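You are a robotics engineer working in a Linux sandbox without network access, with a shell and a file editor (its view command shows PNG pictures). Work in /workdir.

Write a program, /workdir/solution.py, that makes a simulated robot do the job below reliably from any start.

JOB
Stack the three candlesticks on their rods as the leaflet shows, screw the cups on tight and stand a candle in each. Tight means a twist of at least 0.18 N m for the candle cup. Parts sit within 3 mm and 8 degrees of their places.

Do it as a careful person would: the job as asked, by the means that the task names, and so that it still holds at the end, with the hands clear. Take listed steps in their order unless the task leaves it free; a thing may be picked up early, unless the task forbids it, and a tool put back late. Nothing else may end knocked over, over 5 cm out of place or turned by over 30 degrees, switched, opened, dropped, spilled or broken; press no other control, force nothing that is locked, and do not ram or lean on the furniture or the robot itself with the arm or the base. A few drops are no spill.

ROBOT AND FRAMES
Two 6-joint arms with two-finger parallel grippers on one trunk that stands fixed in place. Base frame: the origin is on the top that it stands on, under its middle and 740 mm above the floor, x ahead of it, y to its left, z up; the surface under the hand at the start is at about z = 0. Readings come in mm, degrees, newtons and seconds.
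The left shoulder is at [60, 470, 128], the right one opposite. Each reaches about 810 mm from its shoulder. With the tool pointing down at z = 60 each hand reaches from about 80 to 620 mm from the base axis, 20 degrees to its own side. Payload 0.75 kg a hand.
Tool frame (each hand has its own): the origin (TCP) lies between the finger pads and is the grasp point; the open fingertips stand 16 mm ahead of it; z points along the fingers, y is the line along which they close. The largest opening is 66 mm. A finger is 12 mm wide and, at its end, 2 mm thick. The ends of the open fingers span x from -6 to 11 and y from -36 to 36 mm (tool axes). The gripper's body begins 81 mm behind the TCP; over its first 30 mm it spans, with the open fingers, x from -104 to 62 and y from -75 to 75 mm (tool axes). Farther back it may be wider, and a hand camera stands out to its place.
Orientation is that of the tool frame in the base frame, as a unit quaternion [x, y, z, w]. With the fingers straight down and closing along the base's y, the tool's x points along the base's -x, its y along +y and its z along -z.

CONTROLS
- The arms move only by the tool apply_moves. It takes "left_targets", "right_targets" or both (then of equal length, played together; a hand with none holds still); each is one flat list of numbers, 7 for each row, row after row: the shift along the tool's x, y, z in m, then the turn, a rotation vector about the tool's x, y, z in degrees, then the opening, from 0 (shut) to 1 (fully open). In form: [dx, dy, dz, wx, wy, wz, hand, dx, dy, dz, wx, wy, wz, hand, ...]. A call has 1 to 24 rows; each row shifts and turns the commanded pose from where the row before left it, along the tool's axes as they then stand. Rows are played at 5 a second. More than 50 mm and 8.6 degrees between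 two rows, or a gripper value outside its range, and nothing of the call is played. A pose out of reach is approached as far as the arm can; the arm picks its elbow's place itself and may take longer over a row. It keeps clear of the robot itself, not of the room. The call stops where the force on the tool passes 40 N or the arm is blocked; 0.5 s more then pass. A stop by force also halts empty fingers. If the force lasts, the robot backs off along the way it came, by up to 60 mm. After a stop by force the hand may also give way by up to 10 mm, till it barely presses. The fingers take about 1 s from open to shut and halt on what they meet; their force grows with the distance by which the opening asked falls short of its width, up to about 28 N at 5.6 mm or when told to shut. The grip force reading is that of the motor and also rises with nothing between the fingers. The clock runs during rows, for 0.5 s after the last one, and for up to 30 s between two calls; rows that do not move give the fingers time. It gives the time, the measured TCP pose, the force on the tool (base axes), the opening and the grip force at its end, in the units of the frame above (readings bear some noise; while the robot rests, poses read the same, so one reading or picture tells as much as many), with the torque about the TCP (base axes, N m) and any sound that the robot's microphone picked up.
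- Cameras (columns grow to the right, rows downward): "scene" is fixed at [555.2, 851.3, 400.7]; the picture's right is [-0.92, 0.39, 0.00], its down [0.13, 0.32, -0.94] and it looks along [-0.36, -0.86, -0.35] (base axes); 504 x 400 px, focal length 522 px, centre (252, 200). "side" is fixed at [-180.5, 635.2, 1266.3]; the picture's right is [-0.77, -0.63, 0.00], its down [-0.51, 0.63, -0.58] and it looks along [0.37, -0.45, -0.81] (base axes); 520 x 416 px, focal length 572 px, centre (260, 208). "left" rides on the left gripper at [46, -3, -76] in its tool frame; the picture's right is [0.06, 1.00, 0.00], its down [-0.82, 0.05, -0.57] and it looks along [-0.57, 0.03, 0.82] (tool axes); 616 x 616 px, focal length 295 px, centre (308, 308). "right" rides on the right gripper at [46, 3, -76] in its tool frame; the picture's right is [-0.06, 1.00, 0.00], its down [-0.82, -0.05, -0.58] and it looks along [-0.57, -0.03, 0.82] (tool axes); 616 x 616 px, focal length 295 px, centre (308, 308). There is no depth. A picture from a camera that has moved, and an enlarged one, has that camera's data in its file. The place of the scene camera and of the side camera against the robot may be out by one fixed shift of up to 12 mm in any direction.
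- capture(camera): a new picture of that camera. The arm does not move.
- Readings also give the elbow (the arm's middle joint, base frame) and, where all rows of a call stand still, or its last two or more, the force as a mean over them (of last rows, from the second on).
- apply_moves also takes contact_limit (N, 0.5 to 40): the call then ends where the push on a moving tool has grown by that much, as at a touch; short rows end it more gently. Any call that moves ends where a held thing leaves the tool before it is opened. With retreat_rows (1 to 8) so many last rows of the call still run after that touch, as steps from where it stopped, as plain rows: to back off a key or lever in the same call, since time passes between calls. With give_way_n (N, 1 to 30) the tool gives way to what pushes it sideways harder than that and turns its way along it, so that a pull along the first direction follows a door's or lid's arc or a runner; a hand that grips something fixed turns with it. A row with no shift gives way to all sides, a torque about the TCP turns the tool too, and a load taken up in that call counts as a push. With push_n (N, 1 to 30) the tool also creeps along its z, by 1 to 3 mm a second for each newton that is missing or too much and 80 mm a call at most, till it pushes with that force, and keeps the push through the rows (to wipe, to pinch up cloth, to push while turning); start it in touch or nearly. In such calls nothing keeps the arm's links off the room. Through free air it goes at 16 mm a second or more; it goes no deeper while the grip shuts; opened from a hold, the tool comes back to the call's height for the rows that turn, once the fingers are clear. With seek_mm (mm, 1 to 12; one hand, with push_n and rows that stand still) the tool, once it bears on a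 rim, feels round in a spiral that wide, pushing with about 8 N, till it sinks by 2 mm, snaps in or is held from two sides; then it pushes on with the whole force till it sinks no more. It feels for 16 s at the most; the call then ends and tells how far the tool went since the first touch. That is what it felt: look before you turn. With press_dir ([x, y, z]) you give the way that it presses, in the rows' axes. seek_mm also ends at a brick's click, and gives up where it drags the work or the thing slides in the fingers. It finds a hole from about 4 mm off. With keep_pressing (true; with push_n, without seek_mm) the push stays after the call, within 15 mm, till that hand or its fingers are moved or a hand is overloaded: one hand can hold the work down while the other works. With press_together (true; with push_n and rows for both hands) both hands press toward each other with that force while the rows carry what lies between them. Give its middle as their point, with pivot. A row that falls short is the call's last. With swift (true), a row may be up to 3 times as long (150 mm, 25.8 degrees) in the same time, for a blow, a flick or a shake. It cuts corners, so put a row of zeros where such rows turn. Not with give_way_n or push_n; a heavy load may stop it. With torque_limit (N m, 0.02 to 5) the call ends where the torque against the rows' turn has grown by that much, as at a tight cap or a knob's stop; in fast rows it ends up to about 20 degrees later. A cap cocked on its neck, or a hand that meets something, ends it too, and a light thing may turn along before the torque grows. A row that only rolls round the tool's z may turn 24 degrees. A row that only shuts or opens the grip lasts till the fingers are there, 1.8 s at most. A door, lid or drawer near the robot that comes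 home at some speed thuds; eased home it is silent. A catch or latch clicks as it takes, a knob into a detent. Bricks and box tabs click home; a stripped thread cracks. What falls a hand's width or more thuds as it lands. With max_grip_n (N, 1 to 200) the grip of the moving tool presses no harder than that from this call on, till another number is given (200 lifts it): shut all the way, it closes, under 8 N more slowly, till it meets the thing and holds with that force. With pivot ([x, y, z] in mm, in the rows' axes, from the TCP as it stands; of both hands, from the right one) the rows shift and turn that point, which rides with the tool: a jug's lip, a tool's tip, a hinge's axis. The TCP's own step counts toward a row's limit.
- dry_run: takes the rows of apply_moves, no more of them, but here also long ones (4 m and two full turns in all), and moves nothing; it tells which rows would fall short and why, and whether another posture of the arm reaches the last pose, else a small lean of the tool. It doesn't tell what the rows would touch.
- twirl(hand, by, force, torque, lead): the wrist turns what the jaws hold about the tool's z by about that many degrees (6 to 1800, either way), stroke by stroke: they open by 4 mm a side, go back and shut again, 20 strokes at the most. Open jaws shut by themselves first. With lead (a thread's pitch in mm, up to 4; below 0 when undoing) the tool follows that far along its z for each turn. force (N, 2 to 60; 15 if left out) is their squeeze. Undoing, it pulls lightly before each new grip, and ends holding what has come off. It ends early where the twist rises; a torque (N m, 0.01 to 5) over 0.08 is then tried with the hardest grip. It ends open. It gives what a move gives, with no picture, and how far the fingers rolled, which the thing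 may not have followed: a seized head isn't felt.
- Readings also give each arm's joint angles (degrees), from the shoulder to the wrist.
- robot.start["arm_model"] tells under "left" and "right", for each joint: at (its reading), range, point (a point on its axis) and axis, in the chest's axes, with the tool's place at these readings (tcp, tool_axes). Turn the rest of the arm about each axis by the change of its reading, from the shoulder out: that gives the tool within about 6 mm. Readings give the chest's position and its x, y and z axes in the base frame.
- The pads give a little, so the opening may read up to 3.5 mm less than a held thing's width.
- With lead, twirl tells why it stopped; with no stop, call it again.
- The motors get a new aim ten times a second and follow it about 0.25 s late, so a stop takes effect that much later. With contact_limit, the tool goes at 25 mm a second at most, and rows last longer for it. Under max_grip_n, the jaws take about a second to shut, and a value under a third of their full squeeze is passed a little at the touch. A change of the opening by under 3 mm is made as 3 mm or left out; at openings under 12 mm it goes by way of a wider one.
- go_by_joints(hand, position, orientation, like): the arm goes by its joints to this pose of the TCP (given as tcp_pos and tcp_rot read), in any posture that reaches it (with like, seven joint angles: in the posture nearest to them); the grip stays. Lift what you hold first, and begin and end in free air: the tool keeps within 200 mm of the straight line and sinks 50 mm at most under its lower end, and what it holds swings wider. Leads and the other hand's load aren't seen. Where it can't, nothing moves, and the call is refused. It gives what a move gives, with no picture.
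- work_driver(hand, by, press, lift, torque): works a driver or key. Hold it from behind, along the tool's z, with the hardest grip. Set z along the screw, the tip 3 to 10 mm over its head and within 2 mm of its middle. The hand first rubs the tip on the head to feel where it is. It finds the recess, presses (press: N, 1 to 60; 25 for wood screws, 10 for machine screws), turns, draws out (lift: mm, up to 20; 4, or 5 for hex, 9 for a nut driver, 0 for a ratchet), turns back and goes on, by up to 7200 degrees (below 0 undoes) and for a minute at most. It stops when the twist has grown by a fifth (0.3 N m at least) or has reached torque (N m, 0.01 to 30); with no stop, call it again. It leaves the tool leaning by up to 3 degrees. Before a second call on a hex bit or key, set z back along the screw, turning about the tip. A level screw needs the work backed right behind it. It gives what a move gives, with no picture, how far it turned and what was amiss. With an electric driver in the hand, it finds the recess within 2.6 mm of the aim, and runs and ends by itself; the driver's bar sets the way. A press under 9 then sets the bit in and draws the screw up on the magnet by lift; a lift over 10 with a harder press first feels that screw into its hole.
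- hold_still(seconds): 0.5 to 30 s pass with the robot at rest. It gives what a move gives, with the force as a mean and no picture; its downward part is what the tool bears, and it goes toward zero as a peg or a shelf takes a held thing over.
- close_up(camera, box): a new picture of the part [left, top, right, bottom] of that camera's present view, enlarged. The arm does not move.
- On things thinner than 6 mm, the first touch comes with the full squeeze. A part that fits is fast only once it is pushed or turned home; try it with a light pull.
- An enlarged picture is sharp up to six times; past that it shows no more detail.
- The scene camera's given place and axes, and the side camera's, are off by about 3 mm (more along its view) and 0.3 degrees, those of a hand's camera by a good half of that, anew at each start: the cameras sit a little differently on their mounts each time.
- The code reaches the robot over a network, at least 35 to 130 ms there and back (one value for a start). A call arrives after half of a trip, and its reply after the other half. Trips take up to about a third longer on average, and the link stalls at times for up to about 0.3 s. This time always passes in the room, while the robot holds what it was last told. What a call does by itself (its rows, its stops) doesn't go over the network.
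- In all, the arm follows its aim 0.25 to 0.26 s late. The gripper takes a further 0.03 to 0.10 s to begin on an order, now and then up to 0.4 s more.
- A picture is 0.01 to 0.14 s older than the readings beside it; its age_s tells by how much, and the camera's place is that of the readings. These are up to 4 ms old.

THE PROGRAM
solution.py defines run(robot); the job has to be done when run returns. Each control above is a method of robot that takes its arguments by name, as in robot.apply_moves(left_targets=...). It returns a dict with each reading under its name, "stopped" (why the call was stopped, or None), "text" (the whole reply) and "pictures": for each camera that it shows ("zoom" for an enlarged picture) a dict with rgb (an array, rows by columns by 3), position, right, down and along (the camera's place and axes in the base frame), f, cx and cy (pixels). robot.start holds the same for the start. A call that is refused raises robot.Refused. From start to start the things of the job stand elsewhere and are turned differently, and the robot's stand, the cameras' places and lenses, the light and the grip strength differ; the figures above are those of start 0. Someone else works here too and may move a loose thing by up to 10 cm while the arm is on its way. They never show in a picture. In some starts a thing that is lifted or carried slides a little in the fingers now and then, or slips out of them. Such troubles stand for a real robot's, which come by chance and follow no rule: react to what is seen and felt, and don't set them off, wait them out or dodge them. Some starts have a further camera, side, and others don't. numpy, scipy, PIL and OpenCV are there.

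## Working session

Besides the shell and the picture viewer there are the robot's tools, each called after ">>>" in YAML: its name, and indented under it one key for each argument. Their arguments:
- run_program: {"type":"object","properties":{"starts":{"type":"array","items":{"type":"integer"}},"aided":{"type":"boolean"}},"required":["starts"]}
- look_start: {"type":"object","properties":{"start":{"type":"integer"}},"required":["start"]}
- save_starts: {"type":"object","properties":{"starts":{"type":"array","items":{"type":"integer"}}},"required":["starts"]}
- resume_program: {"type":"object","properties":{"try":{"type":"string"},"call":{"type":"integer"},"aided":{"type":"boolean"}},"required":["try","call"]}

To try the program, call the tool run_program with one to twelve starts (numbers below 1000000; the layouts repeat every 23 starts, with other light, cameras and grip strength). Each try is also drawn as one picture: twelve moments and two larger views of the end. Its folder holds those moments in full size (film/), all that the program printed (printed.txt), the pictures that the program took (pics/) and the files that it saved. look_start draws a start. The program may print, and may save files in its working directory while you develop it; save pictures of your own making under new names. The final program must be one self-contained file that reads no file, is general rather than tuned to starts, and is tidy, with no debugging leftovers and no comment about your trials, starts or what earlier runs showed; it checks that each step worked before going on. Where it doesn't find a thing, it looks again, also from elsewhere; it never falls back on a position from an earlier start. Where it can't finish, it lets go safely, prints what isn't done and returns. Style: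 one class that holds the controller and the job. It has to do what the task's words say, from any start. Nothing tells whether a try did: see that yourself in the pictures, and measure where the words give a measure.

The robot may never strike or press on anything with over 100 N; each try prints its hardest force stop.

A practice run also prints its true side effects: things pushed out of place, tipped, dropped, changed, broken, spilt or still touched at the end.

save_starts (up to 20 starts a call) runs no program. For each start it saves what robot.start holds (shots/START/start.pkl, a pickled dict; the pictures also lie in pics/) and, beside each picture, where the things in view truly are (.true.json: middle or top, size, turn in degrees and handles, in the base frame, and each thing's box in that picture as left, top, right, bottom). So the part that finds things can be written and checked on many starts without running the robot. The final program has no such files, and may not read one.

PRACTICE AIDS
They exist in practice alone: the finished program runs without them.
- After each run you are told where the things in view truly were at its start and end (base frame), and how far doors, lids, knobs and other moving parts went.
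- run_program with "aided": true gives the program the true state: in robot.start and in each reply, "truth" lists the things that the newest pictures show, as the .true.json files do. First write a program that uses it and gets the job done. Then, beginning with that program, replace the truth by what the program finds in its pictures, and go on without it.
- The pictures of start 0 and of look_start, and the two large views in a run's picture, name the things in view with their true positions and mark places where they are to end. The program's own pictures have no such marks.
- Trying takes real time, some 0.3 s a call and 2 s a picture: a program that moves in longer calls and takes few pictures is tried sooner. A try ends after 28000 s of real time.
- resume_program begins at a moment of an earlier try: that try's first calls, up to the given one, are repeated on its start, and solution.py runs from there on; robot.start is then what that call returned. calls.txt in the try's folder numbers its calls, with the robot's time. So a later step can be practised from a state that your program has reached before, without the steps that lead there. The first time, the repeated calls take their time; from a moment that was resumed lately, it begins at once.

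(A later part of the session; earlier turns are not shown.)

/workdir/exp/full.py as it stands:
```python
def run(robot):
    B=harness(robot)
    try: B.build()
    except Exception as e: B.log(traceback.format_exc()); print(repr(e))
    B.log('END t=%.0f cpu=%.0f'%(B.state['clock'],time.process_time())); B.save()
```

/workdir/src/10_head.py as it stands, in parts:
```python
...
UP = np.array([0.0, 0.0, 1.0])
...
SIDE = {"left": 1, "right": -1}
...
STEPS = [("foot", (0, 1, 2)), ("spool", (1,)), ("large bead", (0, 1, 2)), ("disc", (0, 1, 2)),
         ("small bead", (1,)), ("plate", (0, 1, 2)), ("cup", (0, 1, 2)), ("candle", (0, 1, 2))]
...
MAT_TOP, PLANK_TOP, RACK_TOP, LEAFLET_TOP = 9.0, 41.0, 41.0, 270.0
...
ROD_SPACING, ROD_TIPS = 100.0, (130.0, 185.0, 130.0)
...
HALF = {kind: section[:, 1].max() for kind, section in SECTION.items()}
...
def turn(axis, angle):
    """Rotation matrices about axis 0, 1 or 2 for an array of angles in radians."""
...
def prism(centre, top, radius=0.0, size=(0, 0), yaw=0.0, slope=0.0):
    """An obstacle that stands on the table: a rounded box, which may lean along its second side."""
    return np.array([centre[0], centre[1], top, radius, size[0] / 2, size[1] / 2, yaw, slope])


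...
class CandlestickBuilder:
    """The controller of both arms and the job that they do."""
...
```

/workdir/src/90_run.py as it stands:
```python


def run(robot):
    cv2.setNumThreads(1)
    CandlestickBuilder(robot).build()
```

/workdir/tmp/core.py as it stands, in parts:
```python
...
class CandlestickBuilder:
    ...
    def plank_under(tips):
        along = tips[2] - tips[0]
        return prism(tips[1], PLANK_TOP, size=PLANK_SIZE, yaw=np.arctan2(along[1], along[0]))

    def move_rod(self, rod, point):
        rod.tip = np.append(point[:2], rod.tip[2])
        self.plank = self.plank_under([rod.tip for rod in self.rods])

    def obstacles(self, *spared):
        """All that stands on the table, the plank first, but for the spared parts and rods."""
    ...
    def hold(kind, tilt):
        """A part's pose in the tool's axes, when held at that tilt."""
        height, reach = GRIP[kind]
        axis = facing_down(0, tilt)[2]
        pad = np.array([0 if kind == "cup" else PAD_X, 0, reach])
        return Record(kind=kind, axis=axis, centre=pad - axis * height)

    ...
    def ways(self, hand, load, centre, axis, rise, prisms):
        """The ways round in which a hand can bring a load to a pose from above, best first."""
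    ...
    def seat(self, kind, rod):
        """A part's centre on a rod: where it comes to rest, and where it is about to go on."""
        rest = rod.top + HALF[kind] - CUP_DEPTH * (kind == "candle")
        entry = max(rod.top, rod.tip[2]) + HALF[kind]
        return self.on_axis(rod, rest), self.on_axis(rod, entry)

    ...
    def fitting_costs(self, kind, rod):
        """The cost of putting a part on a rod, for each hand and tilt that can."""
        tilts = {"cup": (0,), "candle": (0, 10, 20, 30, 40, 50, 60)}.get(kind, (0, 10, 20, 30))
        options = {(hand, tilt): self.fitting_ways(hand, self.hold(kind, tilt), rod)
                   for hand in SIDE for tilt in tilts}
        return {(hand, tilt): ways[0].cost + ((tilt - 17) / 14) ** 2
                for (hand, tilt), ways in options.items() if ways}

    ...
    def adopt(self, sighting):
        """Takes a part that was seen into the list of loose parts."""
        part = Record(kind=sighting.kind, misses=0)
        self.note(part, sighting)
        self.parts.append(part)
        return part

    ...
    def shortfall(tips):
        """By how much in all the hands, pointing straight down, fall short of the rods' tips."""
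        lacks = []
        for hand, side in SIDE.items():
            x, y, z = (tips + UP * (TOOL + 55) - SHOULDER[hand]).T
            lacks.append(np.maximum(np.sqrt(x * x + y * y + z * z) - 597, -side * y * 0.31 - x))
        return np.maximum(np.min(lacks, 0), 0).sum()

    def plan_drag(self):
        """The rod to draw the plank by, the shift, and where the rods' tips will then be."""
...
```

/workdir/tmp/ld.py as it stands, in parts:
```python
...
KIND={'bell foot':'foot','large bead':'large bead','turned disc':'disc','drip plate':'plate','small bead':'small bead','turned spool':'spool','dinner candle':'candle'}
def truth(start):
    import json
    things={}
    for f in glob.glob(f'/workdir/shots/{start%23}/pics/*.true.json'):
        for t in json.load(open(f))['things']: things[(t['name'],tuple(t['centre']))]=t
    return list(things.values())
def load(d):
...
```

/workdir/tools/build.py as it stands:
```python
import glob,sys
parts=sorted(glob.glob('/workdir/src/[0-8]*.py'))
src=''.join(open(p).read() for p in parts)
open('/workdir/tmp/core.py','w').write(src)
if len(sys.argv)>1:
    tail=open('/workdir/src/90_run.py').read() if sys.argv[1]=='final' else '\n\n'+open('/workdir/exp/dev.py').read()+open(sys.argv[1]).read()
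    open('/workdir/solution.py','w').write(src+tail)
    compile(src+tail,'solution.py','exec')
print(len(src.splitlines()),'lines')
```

```bash
cd /workdir; cat tmp/ld.py tmp/p3.py; ls runs; cat tools/truth.py; python3 tools/truth.py 15 | head -30
```

```text
import sys,pickle,glob,time; sys.path.insert(0,'/workdir/tmp')
from core import *
np.set_printoptions(precision=1,suppress=True,linewidth=200)
KIND={'bell foot':'foot','large bead':'large bead','turned disc':'disc','drip plate':'plate','small bead':'small bead','turned spool':'spool','dinner candle':'candle'}
def truth(start):
    import json
    things={}
    for f in glob.glob(f'/workdir/shots/{start%23}/pics/*.true.json'):
        for t in json.load(open(f))['things']: things[(t['name'],tuple(t['centre']))]=t
    return list(things.values())
def load(d):
    T,arms,views,S,LOG=pickle.load(open(d+'/log.pkl','rb'))[:5]
    st=int(d.split('start')[-1])
    start=pickle.load(open(f'/workdir/shots/{st%23}/start.pkl','rb'))
    B=CandlestickBuilder(Record(start=start)); B.arms=arms
    for v in views+[s.view for s in S]:
        if v.rgb.ndim==1: v.rgb=cv2.imdecode(v.rgb,1)
    return T or truth(st),B,views,S,LOG
from ld import *
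out=[]
def draw(B,views):
    st=[]
    for v in views:
        im,c=B.flatten(v,v.rgb,20); im[~c]=np.nan; st.append(im)
    im=np.nan_to_num(np.nanmedian(st,0)).astype(np.uint8)
    for pr in [*B.obstacles(),B.mat]:
        pr=pr.copy(); pr[2]=999
        d=distances(np.dstack([B.cells,0*B.cells[...,0]]),pr)[...,0]; im[abs(d)<1.3]=(0,0,255)
    return im.transpose(1,0,2)[::-1,::-1]
import warnings; warnings.simplefilter('ignore')
for f in sorted(glob.glob('runs/010_*')):
    T,B,views,S,LOG=load(f); G=B.calibrate_arms(S); t=time.process_time()
    B.map_table(views); print(B.map_plank(views),time.process_time()-t,len(B.fixtures),B.plank,[x['centre'] for x in T if 'plank' in x['name']])
    for g in G:
        if g.support>.25 and B.missing(g.kind)>0 and B.plausible(g): B.adopt(g)
    print({k:B.missing(k) for k in COUNT if B.missing(k)},[(g.kind,g.centre.round().tolist(),round(g.support,2)) for g in G if B.plausible(g)])
    out.append(draw(B,views))
    t=time.process_time()
    for kind,nums in STEPS:
        rods=[B.rods[i] for i in nums]
        while rods and any(p.kind==kind for p in B.parts):
            part,rod,picking,fitting=B.next_move(kind,rods); c,key=B.cheapest(picking,fitting)
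            txt='%s %s ax%.1f -> %s: %.1f %s'%(kind,part.centre.round(),part.axis[2],rod.tip.round(),c,key)
            if c>25: r=B.relay(part,picking,fitting); txt+=' relay %.1f %s %s %s'%r
            if c>14 or len(sys.argv)>1: print('   ',txt)
            B.forget(part); rods=[r for r in rods if r is not rod]; rest=B.seat(kind,rod)[0]; rod.stack.append(Record(kind=kind,height=rest[2])); rod.top=rest[2]+HALF[kind]
    print(time.process_time()-t)
cv2.imwrite('tmp/m.png',cv2.resize(np.vstack([np.hstack(out[:2]),np.hstack(out[2:])])[:,:,::-1],None,fx=1.3,fy=1.3))
002_start1
004_start1
005_start0
006_start0
007_start23
007_start24
007_start25
007_start26
007_start27
007_start28
008_start29
008_start31
008_start36
008_start37
008_start38
008_start43
009_start23
009_start46
010_start23
010_start28
010_start31
010_start43
011_start0
011_start5
012_start0
013_start0
014_start0
015_start0
016_start0
017_start0
018_start0
019_start0
020_start0
021_start0
022_start0
023_start0
024_start0
025_start0
026_start0
027_start0
import json,glob,sys,os
for s in sys.argv[1:]:
    things={}
    for f in glob.glob(f'shots/{s}/pics/*.true.json'):
        for t in json.load(open(f))['things']:
            things[(t['name'],tuple(t['centre']))]=t
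    print('start',s,len(things), [os.path.basename(f) for f in glob.glob(f'shots/{s}/pics/*.png')])
    for k in sorted(things):
        t=things[k]; print('  ',t['name'],t['centre'],t['size'],t['yaw'],t['tilt'],t['foot_top_z'],{a:b for a,b in t.items() if a not in('name','centre','size','yaw','tilt','foot_top_z','box')})
start 15 16 ['000_scene.png', '000_left.png', '000_right.png', '000_side.png']
   bell foot [312.0, 399.0, 21.0] [54.0, 51.0, 24.0] -168.0 0 [9.0, 33.0] {}
   bell foot [324.0, 246.0, 21.0] [54.0, 51.0, 24.0] -7.0 0 [9.0, 33.0] {}
   bell foot [483.0, -145.0, 21.0] [54.0, 51.0, 24.0] 71.0 0 [9.0, 33.0] {}
   candlestick plank [318.0, 7.0, 97.0] [300.0, 90.0, 176.0] -173.0 0 [9.0, 185.0] {}
   dinner candle [116.0, -150.0, 11.0] [22.0, 22.0, 86.0] -89.0 90 [-2.0, 23.0] {}
   dinner candle [493.0, -227.0, 52.0] [22.0, 22.0, 86.0] 132.0 0 [9.0, 95.0] {}
   drip plate [455.0, -379.0, 14.0] [54.0, 51.0, 10.0] 160.0 0 [9.0, 19.0] {}
   drip plate [496.0, 324.0, 14.0] [54.0, 51.0, 10.0] -45.0 0 [9.0, 19.0] {}
   large bead [198.0, -385.0, 25.0] [38.0, 36.0, 32.0] 1.0 0 [9.0, 41.0] {}
   large bead [397.0, 416.0, 25.0] [38.0, 36.0, 32.0] 125.0 0 [9.0, 41.0] {}
   large bead [491.0, 236.0, 25.0] [38.0, 36.0, 32.0] 65.0 0 [9.0, 41.0] {}
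   small bead [184.0, 449.0, 11.0] [28.0, 27.0, 21.0] 172.0 0 [0.0, 21.0] {}
   turned disc [160.0, 228.0, 12.0] [44.0, 42.0, 12.0] -82.0 19 [-1.0, 25.0] {}
   turned disc [185.0, 132.0, 15.0] [44.0, 42.0, 12.0] 31.0 0 [9.0, 21.0] {}
   turned disc [190.0, -242.0, 15.0] [44.0, 42.0, 12.0] 80.0 0 [9.0, 21.0] {}
   turned spool [270.0, -151.0, 26.0] [40.0, 38.0, 34.0] -100.0 0 [9.0, 43.0] {}
```

```bash
cd /workdir; export OMP_NUM_THREADS=1; python3 tools/build.py exp/full.py; cat > tmp/d1.py <<'E'
from ld import *
for L in range(23):
    T=truth(L); start=pickle.load(open(f'/workdir/shots/{L}/start.pkl','rb'))
    B=CandlestickBuilder(Record(start=start))
    pl=[t for t in T if 'plank' in t['name']][0]; a=turn(2,np.radians(pl['yaw']))[:,0]
    B.rods=[Record(stack=[],top=PLANK_TOP,tip=np.append(pl['centre'][:2],ROD_TIPS[i])+a*(i-1)*100) for i in range(3)]
    B.plank=B.plank_under([r.tip for r in B.rods]); B.fixtures=[prism((0,0),900,32),prism((0,0),50,60)]
    for t in T:
        if t['name'] in KIND: B.adopt(Record(kind=KIND[t['name']],centre=np.array(t['centre']),axis=UP))
    tips=np.array([r.tip for r in B.rods]); sf=B.shortfall(tips)
    s='L%d plank %s yaw %.0f short %.1f'%(L,pl['centre'][:2],pl['yaw'],sf)
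    if sf>=4:
        rod,shift,moved=B.plan_drag(); s+=' drag rod %s by %s -> short %.1f  moved %s'%(rod.tip,shift,B.shortfall(moved),(moved-tips)[:,:2].ravel())
        options = [(way, grip) for hand, tilt in product(SIDE, (0, 10, 20, 30)) for grip in [B.hold("rod", tilt)] for way in B.ways(hand, grip, rod.tip, UP, 85, B.obstacles(rod))]
        s+=' opts %d best %.1f'%(len(options),min([o[0].cost for o in options],default=-1))
        for r,t in zip(B.rods,moved): B.move_rod(r,t)
    cs=[]
    for i,r in enumerate(B.rods):
        for kind,nums in STEPS[:6]:
            if i in nums:
                rest=B.seat(kind,r)[0]; r.stack.append(Record(kind=kind,height=rest[2])); r.top=rest[2]+HALF[kind]
    for r in B.rods: cs.append({k[0][0]:round(v,1) for k,v in B.fitting_costs('cup',r).items()})
    print(s,cs)
E
python3 tmp/d1.py 2>&1 | sed 's/np.float64//g'
```

```text
1794 lines
L0 plank [315.0, -65.0] yaw -90 short 0.0 [{'l': (2.3)}, {'r': (2.1)}, {'r': (2.1)}]
L1 plank [315.0, -65.0] yaw -90 short 0.0 [{'l': (2.3)}, {'r': (2.1)}, {'r': (2.1)}]
L2 plank [315.0, -65.0] yaw -90 short 0.0 [{'l': (2.3)}, {'r': (2.1)}, {'r': (2.1)}]
L3 plank [348.0, -96.0] yaw 179 short 0.0 [{'r': (3.0)}, {'r': (2.0)}, {'r': (2.7)}]
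L4 plank [229.0, -79.0] yaw 161 short 56.9 drag rod [134.4 -46.4 130. ] by [ 38.6 -10.4   0. ] -> short 15.0  moved [ 37.6 -13.3  38.1 -11.8  38.6 -10.4] opts 45 best 4.9 [{'r': (2.5)}, {'r': (2.2)}, {'r': (5.5)}]
L5 plank [315.0, -15.0] yaw -90 short 10.6 drag rod [ 315. -115.  130.] by [-10.6 -10.6   0. ] -> short 0.1  moved [ -1.4 -10.8  -6.  -10.7 -10.6 -10.6] opts 174 best 0.9 [{'l': (2.2)}, {'r': (2.6)}, {'r': (2.2)}]
L6 plank [334.0, -87.0] yaw -87 short 0.0 [{'l': (2.3)}, {'r': (2.0)}, {'r': (2.2)}]
L7 plank [287.0, -77.0] yaw 176 short 0.0 [{'r': (2.4)}, {'r': (2.1)}, {'r': (4.3)}]
L8 plank [315.0, -65.0] yaw -90 short 0.0 [{'l': (2.3)}, {'r': (2.1)}, {'r': (2.1)}]
L9 plank [315.0, -65.0] yaw -90 short 0.0 [{'l': (2.3)}, {'r': (2.1)}, {'r': (2.1)}]
L10 plank [298.0, -100.0] yaw -88 short 0.0 [{'l': (2.4), 'r': (2.7)}, {'r': (2.1)}, {'r': (2.2)}]
L11 plank [238.0, -87.0] yaw -42 short 35.8 drag rod [163.7 -20.1 130. ] by [38.6 10.4  0. ] -> short 0.4  moved [ 38.6  10.4  26.4  -1.1  14.2 -12.6] opts 91 best 2.5 [{'l': (4.3), 'r': (4.5)}, {'r': (2.2)}, {'r': (2.5)}]
L12 plank [275.0, -34.0] yaw -1 short 20.7 drag rod [275. -34. 185.] by [ 17.3 -10.    0. ] -> short 0.3  moved [ 17.3 -10.   17.3 -10.   17.3 -10. ] opts 192 best 0.8 [{'r': (4.4)}, {'r': (2.2)}, {'r': (3.2)}]
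L13 plank [315.0, -65.0] yaw -90 short 0.0 [{'l': (2.3)}, {'r': (2.1)}, {'r': (2.1)}]
L14 plank [315.0, -15.0] yaw -90 short 10.6 drag rod [ 315. -115.  130.] by [-10.6 -10.6   0. ] -> short 0.1  moved [ -1.4 -10.8  -6.  -10.7 -10.6 -10.6] opts 174 best 0.9 [{'l': (2.2)}, {'r': (2.6)}, {'r': (2.2)}]
L15 plank [318.0, 7.0] yaw -173 short 50.8 drag rod [417.3  19.2 130. ] by [-10.4  38.6   0. ] -> short 0.0  moved [-10.4  38.6  -6.5  20.8  -2.6   3. ] opts 69 best 1.3 [{'l': (3.3)}, {'l': (2.5)}, {'l': (4.2), 'r': (3.8)}]
L16 plank [315.0, -65.0] yaw -90 short 0.0 [{'l': (2.3)}, {'r': (2.1)}, {'r': (2.1)}]
L17 plank [315.0, -65.0] yaw -90 short 0.0 [{'l': (2.3)}, {'r': (2.1)}, {'r': (2.1)}]
L18 plank [312.0, -70.0] yaw -90 short 0.0 [{'l': (2.3)}, {'r': (2.1)}, {'r': (2.1)}]
L19 plank [314.0, -68.0] yaw -90 short 0.0 [{'l': (2.3)}, {'r': (2.1)}, {'r': (2.1)}]
L20 plank [315.0, -15.0] yaw -90 short 10.6 drag rod [ 315. -115.  130.] by [-10.6 -10.6   0. ] -> short 0.1  moved [ -1.4 -10.8  -6.  -10.7 -10.6 -10.6] opts 174 best 0.9 [{'l': (2.2)}, {'r': (2.6)}, {'r': (2.2)}]
L21 plank [315.0, -65.0] yaw -90 short 0.0 [{'l': (2.3)}, {'r': (2.1)}, {'r': (2.1)}]
L22 plank [315.0, -15.0] yaw -90 short 10.6 drag rod [ 315. -115.  130.] by [-10.6 -10.6   0. ] -> short 0.1  moved [ -1.4 -10.8  -6.  -10.7 -10.6 -10.6] opts 174 best 0.9 [{'l': (2.2)}, {'r': (2.6)}, {'r': (2.2)}]
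```

```bash
cd /workdir; python3 - <<'E'
import pickle
s=pickle.load(open('shots/4/start.pkl','rb'))
for h in('left','right'):
    m=s['arm_model'][h]
    print(h,m if not isinstance(m,dict) else {k:v for k,v in m.items()})
print([k for k in s])
print(s['left_joint angles'],s['right_joint angles'],s['left_tcp_pos'],s['right_tcp_pos'])
E
grep -rh "body" runs/01[0-2]*/log.txt runs/01[0-2]*/printed.txt 2>/dev/null | sort | uniq -c | sort -rn | head -10 | cut -c1-250; cat exp/e2.py exp/e1.py | head -50
```

```text
left {'at': [49.64, 4.23, 0.0, 77.67, -0.01, 98.72, 49.6], 'range': [[-175.0, 175.0], [-104.0, 70.0], [0.0, 0.0], [2.0, 178.0], [-175.0, 175.0], [-105.0, 126.0], [-175.0, 175.0]], 'point': [[60.0, 470.0, -48.0], [60.0, 470.0, 0.0], [60.0, 470.0, 0.0], [112.8, 407.9, 294.8], [241.0, 257.0, 323.0], [305.1, 181.6, 337.1], [304.4, 182.4, 232.4]], 'axis': [[0.0, 0.0, -1.0], [0.762, 0.6476, 0.0], [0.0, 0.0, 0.0], [0.762, 0.6476, 0.0], [-0.6411, 0.7544, -0.141], [0.762, 0.6476, 0.0001], [0.0068, -0.0082, 0.9999]], 'slides': [False, False, False, False, False, False, False], 'tcp': [303.8, 183.2, 137.4], 'tool_axes': [[-1.0, -0.0002, 0.006], [-0.0001, 1.0, 0.0082], [-0.006, 0.0082, -0.9999]]}
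right {'at': [53.03, 23.47, 0.0, 56.29, 0.04, 101.08, 52.88], 'range': [[-175.0, 175.0], [-104.0, 70.0], [0.0, 0.0], [2.0, 178.0], [-175.0, 175.0], [-105.0, 126.0], [-175.0, 175.0]], 'point': [[60.0, -470.0, -48.0], [60.0, -470.0, 0.0], [60.0, -470.0, 0.0], [164.7, -330.9, 251.5], [283.1, -173.7, 287.1], [342.3, -95.1, 304.9], [341.3, -96.2, 200.1]], 'axis': [[0.0, 0.0, 1.0], [-0.7989, 0.6015, 0.0], [0.0, 0.0, 0.0], [-0.7989, 0.6015, 0.0], [0.5919, 0.7862, 0.1779], [-0.799, 0.6014, 0.0007], [-0.0093, -0.0112, -0.9999]], 'slides': [False, False, False, False, False, False, False], 'tcp': [340.5, -97.3, 105.1], 'tool_axes': [[-1.0, -0.0018, 0.0086], [-0.0019, 0.9999, -0.0112], [-0.0086, -0.0112, -0.9999]]}
['stopped', 'text', 'clock', 'left_tcp_pos', 'left_tcp_rot', 'left_force', 'left_wrist_torque', 'left_finger_gap', 'left_gripper_force', 'left_joint angles', 'left_elbow', 'right_tcp_pos', 'right_tcp_rot', 'right_force', 'right_wrist_torque', 'right_finger_gap', 'right_gripper_force', 'right_joint angles', 'right_elbow', 'chest position', 'chest axes', 'pictures', 'arm_model']
[49.6, 4.2, 0.0, 77.7, 0.0, 98.7, 49.6] [53.0, 23.5, 0.0, 56.3, 0.0, 101.1, 52.9] [303.7, 183.3, 265.3] [340.3, -97.2, 233.0]
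      1 341 PLAY right 23 [ 77.6  30.   76.9 -20.9  65.2  59.6] [ 76.6  27.   54.9 -18.6  89.1  50.2] [76.5, 26.9, 0.0, 55.1, -18.4, 89.0, 50.0] clock: 393.0|right hand out of reach, approached as far as the arm can: row 17 (row 17: the arm would mee
def run(robot):
    B=harness(robot)
    try:
        B.survey()
        for kind,nums in STEPS[:6]: B.do_step(kind,nums)
    except Exception as e: B.log(traceback.format_exc()); print(repr(e))
    B.save()
import pickle,time
np.set_printoptions(precision=2,suppress=True,linewidth=200)
SURVEY=[(180,270,300,0,0),(290,250,300,0,8),(400,230,300,0,14),(400,400,280,10,10),(260,420,260,-10,0),(300,300,270,-90,5),(300,120,270,-70,15),(250,100,270,-10,0),(380,120,270,-30,10),(360,200,260,100,5),(330,220,270,-150,0)]
def run(robot):
    cv2.setNumThreads(1)
    B=CandlestickBuilder(robot); LOG=[]; t0=time.time()
    drive=B.drive
    def logged(hand,corners,*a,**k):
        s=drive(hand,corners,*a,**k); arm=B.arms[hand]; LOG.append((hand,corners[-1],B.joints(hand),arm.command,arm.heading.copy(),s,B.state[hand+'_force']))
        if s: print('stop',s)
        return s
    B.drive=logged
    def at(h,x,y,z,yaw,lean): return B.solve(h,np.array([x,y*SIDE[h],z],float),facing_down(yaw*SIDE[h],lean))[0]
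    for h in SIDE:
        B.sync(h); p,R=B.tool(h); B.drive(h,[at(h,(p[0]+260)/2,(p[1]*SIDE[h]+470)/2,290,-30,0),at(h,260,470,290,0,0)])
    views=[];S=[]
    for h in SIDE:
        mine=[]
        for k in (0,2,5,9):
            B.drive(h,[at(h,*SURVEY[k])]); mine.append(B.capture(h))
        B.calibrate_camera(h,mine)
        for v in SURVEY:
            B.drive(h,[at(h,*v)]); view=B.capture(h); views.append(view); S+=B.spot(view,COUNT)
        B.drive(h,[at(h,260,470,290,0,0)])
    print('time',time.time()-t0,time.process_time(),len(S))
    for v in views+[s.view for s in S]:
        if v.rgb.ndim==3: v.rgb=cv2.imencode('.jpg',v.rgb,[cv2.IMWRITE_JPEG_QUALITY,96,cv2.IMWRITE_JPEG_SAMPLING_FACTOR,cv2.IMWRITE_JPEG_SAMPLING_FACTOR_444])[1].ravel()
    pickle.dump((robot.start.get('truth'),B.arms,views,S,LOG),open('log.pkl','wb'))
```

View /workdir/shots/4/pics/000_scene.png

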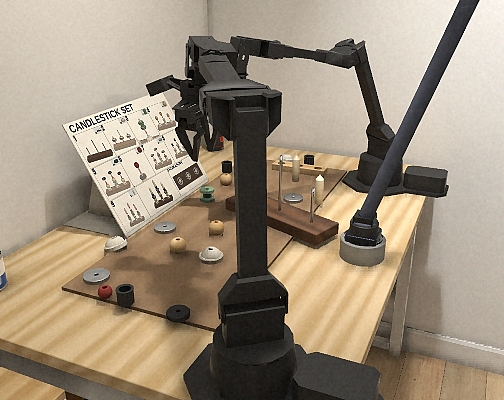

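>>> run_program:
  starts: [69,73,84,89,74,82]

```text
start 69: the program ran to its end; ended at 1678 s after 1153 calls; force stops 0; side effects: none; picture: runs/028_start69/film.png
truly, at the start (base frame, mm): candlestick plank middle [315.0, -65.0, 97.0], turned -90.0 degrees; bell foot middle [413.0, -530.0, 18.0], turned -44.0 degrees; large bead middle [238.0, -302.0, 25.0], turned 130.0 degrees; turned disc middle [165.0, -74.0, 13.0], turned 90.0 degrees; drip plate middle [304.0, -509.0, 14.0], turned 77.0 degrees; dinner candle middle [309.0, -407.0, 52.0], turned 34.0 degrees; bell foot middle [395.0, 390.0, 20.0], turned -93.0 degrees; turned spool middle [377.0, -256.0, 26.0], turned -154.0 degrees; large bead middle [476.0, -10.0, 25.0], turned 37.0 degrees; turned disc middle [473.0, 149.0, 15.0], turned -55.0 degrees; small bead middle [483.0, 232.0, 20.0], turned 134.0 degrees; drip plate middle [326.0, 306.0, 14.0], turned 39.0 degrees; dinner candle middle [508.0, -341.0, 52.0], turned -71.0 degrees; bell foot middle [226.0, 31.0, 21.0], turned -3.0 degrees; large bead middle [493.0, 74.0, 25.0], turned -100.0 degrees; turned disc middle [243.0, 363.0, 15.0], turned 11.0 degrees
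truly, at the end (base frame, mm): candlestick plank middle [314.0, -69.0, 97.0], turned -91.0 degrees; bell foot middle [313.0, -69.0, 53.0], turned 56.0 degrees; large bead middle [313.0, -69.0, 115.0], turned 96.0 degrees; turned disc middle [312.0, -169.0, 103.0], turned -21.0 degrees; drip plate middle [312.0, -169.0, 114.0], turned 61.0 degrees; dinner candle middle [313.0, -68.0, 235.0], turned -117.0 degrees; bell foot middle [316.0, 31.0, 53.0], turned 150.0 degrees; turned spool middle [313.0, -69.0, 82.0], turned 164.0 degrees; large bead middle [312.0, -168.0, 81.0], turned 17.0 degrees; turned disc middle [314.0, -69.0, 137.0], turned -48.0 degrees; small bead middle [314.0, -69.0, 153.0], turned 95.0 degrees; drip plate middle [316.0, 31.0, 114.0], turned 6.0 degrees; dinner candle middle [312.0, -169.0, 180.0], turned -117.0 degrees; bell foot middle [311.0, -169.0, 53.0], turned -138.0 degrees; large bead middle [316.0, 31.0, 81.0], turned -124.0 degrees; turned disc middle [316.0, 31.0, 103.0], turned -66.0 degrees
Setback: a disc was not where it had been.
Setback: a rod was not where it had been.
Setback: a rod was not where it had been.
Setback: a rod was not where it had been.
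Setback: a rod was not where it had been.
Setback: a rod was not where it had been.
Setback: a rod was not where it had been.
Setback: a rod was not where it had been.

start 73: the program ran to its end; ended at 1180 s after 830 calls; force stops 0; side effects: none; picture: runs/028_start73/film.png
truly, at the start (base frame, mm): candlestick plank middle [229.0, -79.0, 96.0], turned 161.0 degrees; bell foot middle [378.0, -524.0, 19.0], turned 63.0 degrees; large bead middle [465.0, -252.0, 25.0], turned 4.0 degrees; turned disc middle [414.0, -385.0, 15.0], turned -144.0 degrees; drip plate middle [244.0, -221.0, 14.0], turned -110.0 degrees; dinner candle middle [287.0, -361.0, 52.0], turned 60.0 degrees; bell foot middle [524.0, 202.0, 20.0], turned 74.0 degrees; turned spool middle [460.0, -126.0, 26.0], turned -13.0 degrees; large bead middle [342.0, 48.0, 25.0], turned 165.0 degrees; turned disc middle [251.0, 378.0, 15.0], turned -114.0 degrees; small bead middle [415.0, 378.0, 20.0], turned -176.0 degrees; drip plate middle [468.0, 78.0, 14.0], turned 89.0 degrees; dinner candle middle [173.0, -227.0, 52.0], turned -79.0 degrees; bell foot middle [297.0, 162.0, 21.0], turned -96.0 degrees; large bead middle [379.0, 164.0, 25.0], turned -94.0 degrees; turned disc middle [156.0, 316.0, 11.0], turned 119.0 degrees
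truly, at the end (base frame, mm): candlestick plank middle [265.0, -94.0, 96.0], turned 160.0 degrees; bell foot middle [359.0, -129.0, 53.0], turned -104.0 degrees; large bead middle [358.0, -128.0, 81.0], turned -25.0 degrees; turned disc middle [359.0, -129.0, 103.0], turned -80.0 degrees; drip plate middle [359.0, -129.0, 114.0], turned -129.0 degrees; dinner candle middle [287.0, -361.0, 52.0], turned 60.0 degrees; bell foot middle [265.0, -93.0, 52.0], turned -11.0 degrees; turned spool middle [265.0, -93.0, 81.0], turned -91.0 degrees; large bead middle [265.0, -94.0, 114.0], turned 112.0 degrees; turned disc middle [172.0, -59.0, 101.0], turned 154.0 degrees; small bead middle [264.0, -94.0, 152.0], turned 113.0 degrees; drip plate middle [264.0, -94.0, 168.0], turned 49.0 degrees; dinner candle middle [173.0, -227.0, 52.0], turned -79.0 degrees; bell foot middle [172.0, -58.0, 51.0], turned -156.0 degrees; large bead middle [171.0, -58.0, 79.0], turned -156.0 degrees; turned disc middle [264.0, -93.0, 136.0], turned -144.0 degrees
Setback: a foot was not where it had been.
Setback: a cup is out of reach.
Setback: a cup is out of reach.
Setback: a cup is out of reach.
Setback: a cup is out of reach.
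Setback: a cup is out of reach.
Setback: a cup is out of reach.
Setback: a cup is out of reach.
Setback: a cup is out of reach.
Setback: a cup is out of reach.
Setback: a cup is out of reach.
Setback: a cup is out of reach.
Setback: a cup is out of reach.
Setback: a cup is out of reach.
Setback: a cup is out of reach.
Setback: a cup is out of reach.
Setback: a cup is out of reach.
Not done: 1 of 3 in the step 'cup'.
Not done: 3 of 3 in the step 'candle'.

start 84: the program ran to its end; ended at 663 s after 567 calls; force stops 0; side effects: none; picture: runs/028_start84/film.png
truly, at the start (base frame, mm): candlestick plank middle [318.0, 7.0, 97.0], turned -173.0 degrees; bell foot middle [483.0, -145.0, 21.0], turned 71.0 degrees; large bead middle [198.0, -385.0, 25.0], turned 1.0 degrees; turned disc middle [190.0, -242.0, 15.0], turned 79.0 degrees; drip plate middle [455.0, -379.0, 14.0], turned 160.0 degrees; dinner candle middle [493.0, -227.0, 52.0], turned 132.0 degrees; bell foot middle [324.0, 246.0, 21.0], turned -7.0 degrees; turned spool middle [270.0, -151.0, 26.0], turned -100.0 degrees; large bead middle [397.0, 416.0, 25.0], turned 125.0 degrees; turned disc middle [185.0, 132.0, 15.0], turned 31.0 degrees; small bead middle [184.0, 449.0, 11.0], turned 172.0 degrees; drip plate middle [496.0, 324.0, 14.0], turned -45.0 degrees; dinner candle middle [116.0, -150.0, 11.0], turned -89.0 degrees; bell foot middle [312.0, 399.0, 21.0], turned -169.0 degrees; large bead middle [491.0, 236.0, 25.0], turned 65.0 degrees; turned disc middle [160.0, 228.0, 12.0], turned -82.0 degrees
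truly, at the end (base frame, mm): candlestick plank middle [302.0, 29.0, 97.0], turned -165.0 degrees; bell foot middle [206.0, 2.0, 53.0], turned -132.0 degrees; large bead middle [198.0, -385.0, 25.0], turned 1.0 degrees; turned disc middle [190.0, -242.0, 15.0], turned 80.0 degrees; drip plate middle [455.0, -379.0, 14.0], turned 160.0 degrees; dinner candle middle [493.0, -227.0, 52.0], turned 132.0 degrees; bell foot middle [398.0, 55.0, 53.0], turned 24.0 degrees; turned spool middle [301.0, 29.0, 82.0], turned -63.0 degrees; large bead middle [302.0, 29.0, 115.0], turned 141.0 degrees; turned disc middle [185.0, 132.0, 15.0], turned 31.0 degrees; small bead middle [184.0, 449.0, 11.0], turned 172.0 degrees; drip plate middle [496.0, 324.0, 14.0], turned -45.0 degrees; dinner candle middle [116.0, -150.0, 11.0], turned -89.0 degrees; bell foot middle [302.0, 29.0, 53.0], turned 125.0 degrees; large bead middle [399.0, 55.0, 81.0], turned 23.0 degrees; turned disc middle [160.0, 228.0, 12.0], turned -82.0 degrees
Setback: the right hand met something.
Setback: the right hand met something.
Setback: the right hand met something.
Setback: the right hand met something.
Setback: the right hand met something.
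Setback: the right hand met something.
Setback: the right hand met something.
Setback: the right hand met something.
Setback: the right hand met something.
Setback: the right hand met something.
Setback: the right hand met something.
Setback: the right hand met something.
Setback: the right hand met something.
Setback: the right hand met something.
Setback: the right hand met something.
Setback: the right hand met something.
Not done: 1 of 3 in the step 'large bead'.
Not done: 3 of 3 in the step 'disc'.
Not done: 1 of 1 in the step 'small bead'.
Not done: 3 of 3 in the step 'plate'.
Not done: 3 of 3 in the step 'cup'.
Not done: 3 of 3 in the step 'candle'.

start 89: the program ran to its end; ended at 859 s after 673 calls; force stops 0; side effects: none; picture: runs/028_start89/film.png
truly, at the start (base frame, mm): candlestick plank middle [315.0, -15.0, 97.0], turned -90.0 degrees; bell foot middle [209.0, -138.0, 21.0], turned 39.0 degrees; large bead middle [458.0, -350.0, 25.0], turned -21.0 degrees; turned disc middle [205.0, -301.0, 15.0], turned -157.0 degrees; drip plate middle [298.0, -326.0, 14.0], turned -64.0 degrees; dinner candle middle [121.0, -359.0, 11.0], turned -107.0 degrees; bell foot middle [297.0, 442.0, 19.0], turned -158.0 degrees; turned spool middle [492.0, -56.0, 26.0], turned -13.0 degrees; large bead middle [333.0, 170.0, 25.0], turned 173.0 degrees; turned disc middle [514.0, 297.0, 15.0], turned -110.0 degrees; small bead middle [203.0, 382.0, 20.0], turned 16.0 degrees; drip plate middle [460.0, 210.0, 14.0], turned -177.0 degrees; dinner candle middle [291.0, -221.0, 52.0], turned 108.0 degrees; bell foot middle [177.0, 198.0, 21.0], turned 99.0 degrees; large bead middle [126.0, 11.0, 18.0], turned 108.0 degrees; turned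 disc middle [223.0, 303.0, 15.0], turned -96.0 degrees
truly, at the end (base frame, mm): candlestick plank middle [311.0, -28.0, 97.0], turned -92.0 degrees; bell foot middle [309.0, -127.0, 53.0], turned -65.0 degrees; large bead middle [308.0, -128.0, 81.0], turned 7.0 degrees; turned disc middle [309.0, -127.0, 103.0], turned -172.0 degrees; drip plate middle [298.0, -326.0, 14.0], turned -64.0 degrees; dinner candle middle [121.0, -359.0, 11.0], turned -107.0 degrees; bell foot middle [311.0, -28.0, 53.0], turned 96.0 degrees; turned spool middle [311.0, -27.0, 82.0], turned 2.0 degrees; large bead middle [311.0, -28.0, 115.0], turned -166.0 degrees; turned disc middle [311.0, -28.0, 137.0], turned -153.0 degrees; small bead middle [203.0, 382.0, 20.0], turned 16.0 degrees; drip plate middle [460.0, 210.0, 14.0], turned -177.0 degrees; dinner candle middle [291.0, -221.0, 52.0], turned 108.0 degrees; bell foot middle [314.0, 72.0, 53.0], turned 127.0 degrees; large bead middle [314.0, 72.0, 81.0], turned 72.0 degrees; turned disc middle [314.0, 72.0, 103.0], turned 158.0 degrees
Setback: the left hand cannot come at a large bead.
Setback: the left hand met something.
Setback: the left hand met something.
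Setback: the left hand met something.
Setback: the left hand met something.
Setback: the left hand met something.
Setback: the left hand met something.
Setback: the left hand met something.
Setback: the left hand met something.
Setback: the left hand met something.
Setback: the left hand met something.
Not done: 1 of 1 in the step 'small bead'.
Not done: 3 of 3 in the step 'plate'.
Not done: 3 of 3 in the step 'cup'.
Not done: 3 of 3 in the step 'candle'.

start 74: the program ran to its end; ended at 1210 s after 843 calls; force stops 0; side effects: none; picture: runs/028_start74/film.png
truly, at the start (base frame, mm): candlestick plank middle [315.0, -15.0, 97.0], turned -90.0 degrees; bell foot middle [280.0, -475.0, 19.0], turned 38.0 degrees; large bead middle [480.0, -94.0, 25.0], turned 141.0 degrees; turned disc middle [218.0, -151.0, 15.0], turned -7.0 degrees; drip plate middle [468.0, -240.0, 14.0], turned 12.0 degrees; dinner candle middle [301.0, -222.0, 52.0], turned -131.0 degrees; bell foot middle [194.0, 56.0, 21.0], turned -137.0 degrees; turned spool middle [378.0, -476.0, 23.0], turned -150.0 degrees; large bead middle [438.0, 492.0, 16.0], turned -3.0 degrees; turned disc middle [259.0, 389.0, 15.0], turned 103.0 degrees; small bead middle [228.0, 316.0, 20.0], turned 116.0 degrees; drip plate middle [443.0, 42.0, 14.0], turned 35.0 degrees; dinner candle middle [238.0, -248.0, 52.0], turned 15.0 degrees; bell foot middle [173.0, 250.0, 21.0], turned 116.0 degrees; large bead middle [457.0, 368.0, 25.0], turned 46.0 degrees; turned disc middle [178.0, 411.0, 15.0], turned -176.0 degrees
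truly, at the end (base frame, mm): candlestick plank middle [311.0, -27.0, 97.0], turned -93.0 degrees; bell foot middle [306.0, -127.0, 53.0], turned 166.0 degrees; large bead middle [307.0, -127.0, 81.0], turned -175.0 degrees; turned disc middle [307.0, -127.0, 103.0], turned 37.0 degrees; drip plate middle [307.0, -127.0, 114.0], turned 3.0 degrees; dinner candle middle [301.0, -222.0, 52.0], turned -131.0 degrees; bell foot middle [312.0, -28.0, 53.0], turned 131.0 degrees; turned spool middle [311.0, -27.0, 82.0], turned -21.0 degrees; large bead middle [316.0, 72.0, 81.0], turned -56.0 degrees; turned disc middle [311.0, -28.0, 137.0], turned 61.0 degrees; small bead middle [311.0, -28.0, 153.0], turned 76.0 degrees; drip plate middle [312.0, -28.0, 169.0], turned 60.0 degrees; dinner candle middle [238.0, -248.0, 52.0], turned 14.0 degrees; bell foot middle [316.0, 73.0, 53.0], turned 166.0 degrees; large bead middle [311.0, -27.0, 115.0], turned 15.0 degrees; turned disc middle [316.0, 72.0, 103.0], turned -120.0 degrees
Setback: the left hand met something.
Setback: a cup is out of reach.
Setback: a cup is out of reach.
Setback: a cup is out of reach.
Setback: a cup is out of reach.
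Setback: a cup is out of reach.
Setback: a cup is out of reach.
Setback: a cup is out of reach.
Setback: a cup is out of reach.
Setback: a cup is out of reach.
Setback: a cup is out of reach.
Setback: a cup is out of reach.
Setback: a cup is out of reach.
Setback: a cup is out of reach.
Setback: a cup is out of reach.
Setback: a cup is out of reach.
Setback: a cup is out of reach.
Not done: 1 of 3 in the step 'cup'.
Not done: 3 of 3 in the step 'candle'.

start 82: the program ran to its end; ended at 1869 s after 1252 calls; force stops 35, the hardest at 72 N; side effects: none; picture: runs/028_start82/film.png
truly, at the start (base frame, mm): candlestick plank middle [315.0, -65.0, 97.0], turned -90.0 degrees; bell foot middle [207.0, -36.0, 21.0], turned -52.0 degrees; large bead middle [499.0, -335.0, 25.0], turned 49.0 degrees; turned disc middle [306.0, -365.0, 15.0], turned -157.0 degrees; drip plate middle [439.0, -464.0, 14.0], turned -14.0 degrees; dinner candle middle [278.0, -487.0, 52.0], turned 169.0 degrees; bell foot middle [487.0, 112.0, 21.0], turned 179.0 degrees; turned spool middle [215.0, -220.0, 26.0], turned -24.0 degrees; large bead middle [519.0, 254.0, 25.0], turned 52.0 degrees; turned disc middle [332.0, 221.0, 15.0], turned -98.0 degrees; small bead middle [243.0, 414.0, 13.0], turned 89.0 degrees; drip plate middle [188.0, 384.0, 14.0], turned -112.0 degrees; dinner candle middle [195.0, -569.0, 11.0], turned 0.0 degrees; bell foot middle [172.0, 94.0, 21.0], turned -89.0 degrees; large bead middle [411.0, -14.0, 25.0], turned 61.0 degrees; turned disc middle [238.0, 209.0, 15.0], turned 32.0 degrees
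truly, at the end (base frame, mm): candlestick plank middle [314.0, -63.0, 97.0], turned -93.0 degrees; bell foot middle [309.0, -163.0, 53.0], turned -166.0 degrees; large bead middle [309.0, -164.0, 81.0], turned 44.0 degrees; turned disc middle [309.0, -163.0, 103.0], turned -167.0 degrees; drip plate middle [309.0, -164.0, 114.0], turned -62.0 degrees; dinner candle middle [278.0, -487.0, 52.0], turned 169.0 degrees; bell foot middle [319.0, 37.0, 53.0], turned 139.0 degrees; turned spool middle [313.0, -64.0, 82.0], turned -167.0 degrees; large bead middle [318.0, 37.0, 81.0], turned 71.0 degrees; turned disc middle [318.0, 36.0, 103.0], turned -115.0 degrees; small bead middle [313.0, -63.0, 153.0], turned 41.0 degrees; drip plate middle [318.0, 36.0, 114.0], turned -144.0 degrees; dinner candle middle [195.0, -569.0, 11.0], turned 0.0 degrees; bell foot middle [314.0, -64.0, 53.0], turned -47.0 degrees; turned disc middle [313.0, -63.0, 137.0], turned 22.0 degrees; drip plate middle [313.0, -64.0, 169.0], turned -58.0 degrees
Setback: the left hand cannot come at a small bead.
Setback: the right arm is blocked.
Setback: the right arm is blocked.
Setback: the right arm is blocked.
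Setback: the right arm is blocked.
Setback: the right arm is blocked.
Setback: the right arm is blocked.
Setback: the right arm is blocked.
Setback: the right arm is blocked.
Setback: a candle is out of reach.
Setback: the right arm is blocked.
Setback: a candle is out of reach.
Setback: the right arm is blocked.
Setback: a candle is out of reach.
Setback: the right arm is blocked.
Setback: a candle is out of reach.
Setback: the right arm is blocked.
Setback: a candle is out of reach.
Not done: 2 of 3 in the step 'candle'.
```

```bash
cd /workdir; for s in 69 73 84 89 74 82; do tail -1 runs/028_start$s/log.txt; done; awk '/MOVE cup/{f=1} f' runs/028_start69/log.txt | grep -v "twist\|inspect cup OK" | cut -c1-150 | head -120
```

```text
1153 END t=1678 cpu=82
830 END t=1180 cpu=78
567 END t=663 cpu=69
673 END t=859 cpu=75
843 END t=1210 cpu=107
1252 END t=1869 cpu=118
606 MOVE cup t=762 real=1854 cpu=68
606 pick right cup [465.3 -84.   25.6] [0. 0. 1.] tilt 0
614   load [-0.2 -0.3 11. ] t 0.1 y 0.2
614   gap 31.40
616   load [-0.1 -0.2 11. ] t 0.3 y -0.1
617   inspect rod OK sc 0.38 col 1.00 at [320.3 -60.8 186.7] d [-0.2 -1.4  1.7] tilt 0.0
621   lined [320.5 -60.5 201.5] off [0.2 0.2 2.1]
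625   load [-0.2 -0.3 11.2] t -0.6 y 0.6
672 STOP apply_moves stopped in row 12 (right hand): the torque grew by the amount asked
685 STOP apply_moves stopped in row 4 (right hand): the torque grew by the amount asked
693 MOVE cup t=919 real=2312 cpu=69
693 pick right cup [ 461.4 -298.3   25.6] [0. 0. 1.] tilt 0
701   load [ 0.2 -0.1 11.7] t -1.0 y -0.5
701   gap 31.00
703   load [ 0.5 -0.1 11.5] t -0.6 y -0.6
704   inspect rod OK sc 0.38 col 1.00 at [ 319.  -164.4  133.3] d [-4.6 -5.2  3.3] tilt 0.0
706   load [ 0.3 -0.1 11.6] t -0.8 y -0.5
707   inspect rod OK sc 0.32 col 1.00 at [ 318.5 -164.6  133.3] d [-0.4 -0.8  3.3] tilt 0.0
712   lined [ 318.6 -163.9  146.5] off [ 0.2 -0.   2.7]
716   load [ 0.1 -0.3 10.6] t 1.4 y -0.1
761 STOP apply_moves stopped in row 10 (right hand): the torque grew by the amount asked
776 STOP apply_moves stopped in row 7 (right hand): the torque grew by the amount asked
784 MOVE cup t=1087 real=2847 cpu=71
784 pick right cup [ 247.8 -372.3   25.6] [0. 0. 1.] tilt -40
792   load [-4.5 -0.  10.9] t -40.1 y 0.0
792   gap 30.70
792 set_down right [450.   60.   25.5] [0. 0. 1.]
795   load [-4.6 -0.1 10.9] t -39.9 y 0.2
799   adopt cup [450.   60.   25.5] [0. 0. 1.]
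801 MOVE cup t=1117 real=2880 cpu=72
801 pick left cup [449.6  61.3  25.4] [0. 0. 1.] tilt 0
810   load [-0.5  0.2 11.5] t 0.2 y -0.1
810   gap 31.40
812   load [-0.4  0.2 11.5] t 0.3 y -0.1
813   inspect rod OK sc 0.42 col 1.00 at [314.1  38.4 132. ] d [-4.5 -2.2  2. ] tilt 0.0
815   load [-0.5  0.2 11.6] t 0.0 y -0.1
816   inspect rod OK sc 0.48 col 1.00 at [314.1  38.3 131.3] d [-0.2  0.4  1.3] tilt 0.0
819   lined [314.3  38.1 146.5] off [-0.2 -0.1  4.6]
823   load [-0.4  0.1 11.6] t 0.3 y 0.1
871 STOP apply_moves stopped in row 12 (left hand): the torque grew by the amount asked
884 STOP apply_moves stopped in row 5 (left hand): the torque grew by the amount asked
892 MOVE candle t=1281 real=3217 cpu=73
892 pick right candle [ 493.6 -177.    48.9] [0. 0. 1.] tilt 20
895   inspect candle OK sc 0.40 col 0.35 at [ 494.7 -177.4   50.8] d [ 1.1 -0.4  2. ] tilt 1.0
901   inspect candle OK sc 0.33 col 0.19 at [ 493.3 -176.4   94.1] d [ 0.5 -0.2 -0.9] tilt 1.0
901   load [ 7.1 -0.5 22.5] t 19.1 y 1.1
901   gap 20.80
903   inspect candle OK sc 0.32 col 0.28 at [ 332.9 -161.5  204.3] d [-0.5 -0.6  0.6] tilt 0.6
903   load [ 7.6 -0.4 21.7] t 18.5 y 0.8
904   inspect cup REJECTED sc 0.28 col 0.79 at [ 318.2 -164.2  136.8] d [-0.3 -1.6  1.3] tilt 0.0
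905   inspect cup REJECTED sc 0.25 col 0.78 at [ 318.3 -164.   136.6] d [-0.2 -1.5  1.1] tilt 0.0
905 SETBACK line_up a rod was not where it had been
905 set_down right [220. 110.  49.] [0. 0. 1.]
907   inspect candle REJECTED sc 0.37 col 0.08 at [220.6 107.7  75.7] d [-0.1  0.3 -0.2] tilt 0.4
907   load [ 7.6 -0.4 21.7] t 18.5 y 0.8
911   adopt candle [220. 110.  49.] [0. 0. 1.]
913   inspect candle OK sc 0.46 col 0.31 at [220.2 109.5  48.7] d [ 0.2 -0.5 -0.3] tilt 0.8
921 rods [array([317.9,  36.7, 130. ]), array([318.4, -64. , 185. ]), array([ 318.1, -164.4,  130. ])]
921 MOVE candle t=1331 real=3256 cpu=74
921 pick right candle [ 518.4 -333.6   48.9] [0. 0. 1.] tilt 20
923   inspect candle OK sc 0.43 col 0.36 at [ 518.6 -334.2   51.2] d [ 0.2 -0.6  2.3] tilt 1.1
929   inspect candle REJECTED sc 0.33 col 0.14 at [ 518.5 -334.5   98.6] d [-0.1 -0.2 -0.4] tilt 1.1
929   load [ 6.7  0.  22.8] t 20.0 y 0.0
929   gap 20.80
931   inspect candle OK sc 0.27 col 0.26 at [ 330.5 -162.1  202.6] d [-0.6 -0.9  0.3] tilt 2.0
931   load [ 7.6 -0.1 22.1] t 18.0 y -0.6
932   inspect cup REJECTED sc 0.28 col 0.77 at [ 318.1 -164.2  137.2] d [0.  0.2 1.7] tilt 0.0
933   inspect cup REJECTED sc 0.24 col 0.76 at [ 318.1 -164.2  137.3] d [0.1 0.2 1.8] tilt 0.0
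933 SETBACK line_up a rod was not where it had been
933 set_down right [420.   0.  49.] [0. 0. 1.]
935   inspect candle REJECTED sc 0.33 col 0.10 at [419.6   1.   74.4] d [ 0.4  0.7 -0.6] tilt 0.4
935   load [ 7.6 -0.1 22.1] t 18.0 y -0.6
939   adopt candle [420.   0.  49.] [0. 0. 1.]
941   inspect candle OK sc 0.37 col 0.32 at [420.    0.3  49.3] d [-0.   0.3  0.3] tilt 1.1
949 rods [array([318. ,  36.9, 130. ]), array([318.4, -63.6, 185. ]), array([ 318.2, -164.5,  130. ])]
949 MOVE candle t=1374 real=3292 cpu=75
949 pick left candle [220.2 109.5  48.7] [0. 0. 1.] tilt 20
952   inspect candle OK sc 0.52 col 0.39 at [219.5 109.3  50.1] d [-0.7 -0.2  1.4] tilt 1.1
958   inspect candle REJECTED sc 0.38 col 0.05 at [219.1 108.8  96.3] d [0.3 0.6 0.2] tilt 1.2
958   load [ 7.   0.  21.7] t 20.0 y 0.0
958   gap 20.80
960   inspect candle OK sc 0.37 col 0.20 at [332.1  28.4 202.6] d [0.1 0.6 0.1] tilt 1.0
960   load [ 7.5  0.2 21.5] t 19.1 y -0.5
961   inspect cup REJECTED sc 0.28 col 0.81 at [317.9  35.5 137. ] d [-0.1 -1.3  1.5] tilt 0.0
969   lined [317.9  35.5 193.5] off [ 0.1 -0.5  1.2]
971   lower 16.96 sunk 15.47 off [  0.3  -0.6 -15.5] F [0.8 0.5 6.8]
974   inspect candle OK sc 0.40 col 0.48 at [317.7  36.4 178.5] d [-0.2  0.9  2.5] tilt 0.3
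974 MOVE candle t=1409 real=3328 cpu=76
974 pick right candle [420.    0.3  49.3] [0. 0. 1.] tilt 30
977   inspect candle OK sc 0.43 col 0.32 at [419.7   1.1  49.1] d [-0.2  0.7 -0.1] tilt 0.8
983   inspect candle OK sc 0.37 col 0.24 at [419.3   0.5  91.7] d [ 0.2 -0.1 -0.8] tilt 1.5
983   load [10.2 -0.2 19.9] t 28.5 y -0.3
983   gap 20.80
985   inspect candle OK sc 0.31 col 0.39 at [ 322.8 -156.3  202. ] d [-0.  -0.1 -0.1] tilt 0.2
985   load [10.4 -0.2 20. ] t 28.6 y -0.4
986   inspect cup REJECTED sc 0.25 col 0.71 at [ 318.4 -164.   136.8] d [0.3 0.4 1.3] tilt 0.0
987   inspect cup REJECTED sc 0.23 col 0.72 at [ 318.6 -163.9  136.5] d [0.4 0.6 1. ] tilt 0.0
987 SETBACK line_up a rod was not where it had been
987 set_down right [220. 110.  49.] [0. 0. 1.]
989   inspect candle REJECTED sc 0.33 col 0.14 at [220.  109.1  75.5] d [ 0.   0.1 -0. ] tilt 0.3
989   load [10.4 -0.2 20. ] t 28.6 y -0.4
993   adopt candle [220. 110.  49.] [0. 0. 1.]
995   inspect candle OK sc 0.49 col 0.28 at [219.6 109.9  49.2] d [-0.4 -0.1  0.2] tilt 1.1
999 rods [array([317.9,  35.5, 130. ]), array([318.2, -63.7, 185. ]), array([ 318.4, -164.5,  130. ])]
999 MOVE candle t=1449 real=3367 cpu=77
999 pick right candle [219.6 109.9  49.2] [0. 0. 1.] tilt 20
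1001   inspect candle OK sc 0.46 col 0.33 at [219.  110.   48.5] d [-0.7  0.1 -0.8] tilt 0.6
1007   inspect candle REJECTED sc 0.39 col 0.06 at [218.8 110.9  94.7] d [ 0.2  0.5 -0.3] tilt 1.4
1007   load [ 5.5 -0.  19.4] t 20.0 y 0.0
1007   gap 20.80
1009   inspect candle OK sc 0.29 col 0.28 at [ 331.5 -162.8  202.5] d [ 0.5  0.2 -0.4] tilt 1.0
1009   load [ 5.2 -0.4 20. ] t 19.1 y 0.7
1010   inspect cup REJECTED sc 0.25 col 0.78 at [ 318.3 -164.3  137.2] d [-0.1  0.2  1.7] tilt 0.0
1011   inspect cup REJECTED sc 0.24 col 0.78 at [ 318.4 -164.3  137.1] d [-0.   0.2  1.6] tilt 0.0
1011 SETBACK line_up a rod was not where it had been
1011 set_down right [220. 110.  49.] [0. 0. 1.]
1013   inspect candle REJECTED sc 0.39 col 0.05 at [215.3 109.9  76.5] d [ 0.  -0.1  0.1] tilt 0.5
1013   load [ 5.2 -0.4 20. ] t 19.1 y 0.7
1017   adopt candle [220. 110.  49.] [0. 0. 1.]
1019   inspect candle OK sc 0.46 col 0.32 at [221.6 109.8  48.2] d [ 1.6 -0.2 -0.8] tilt 0.7
```

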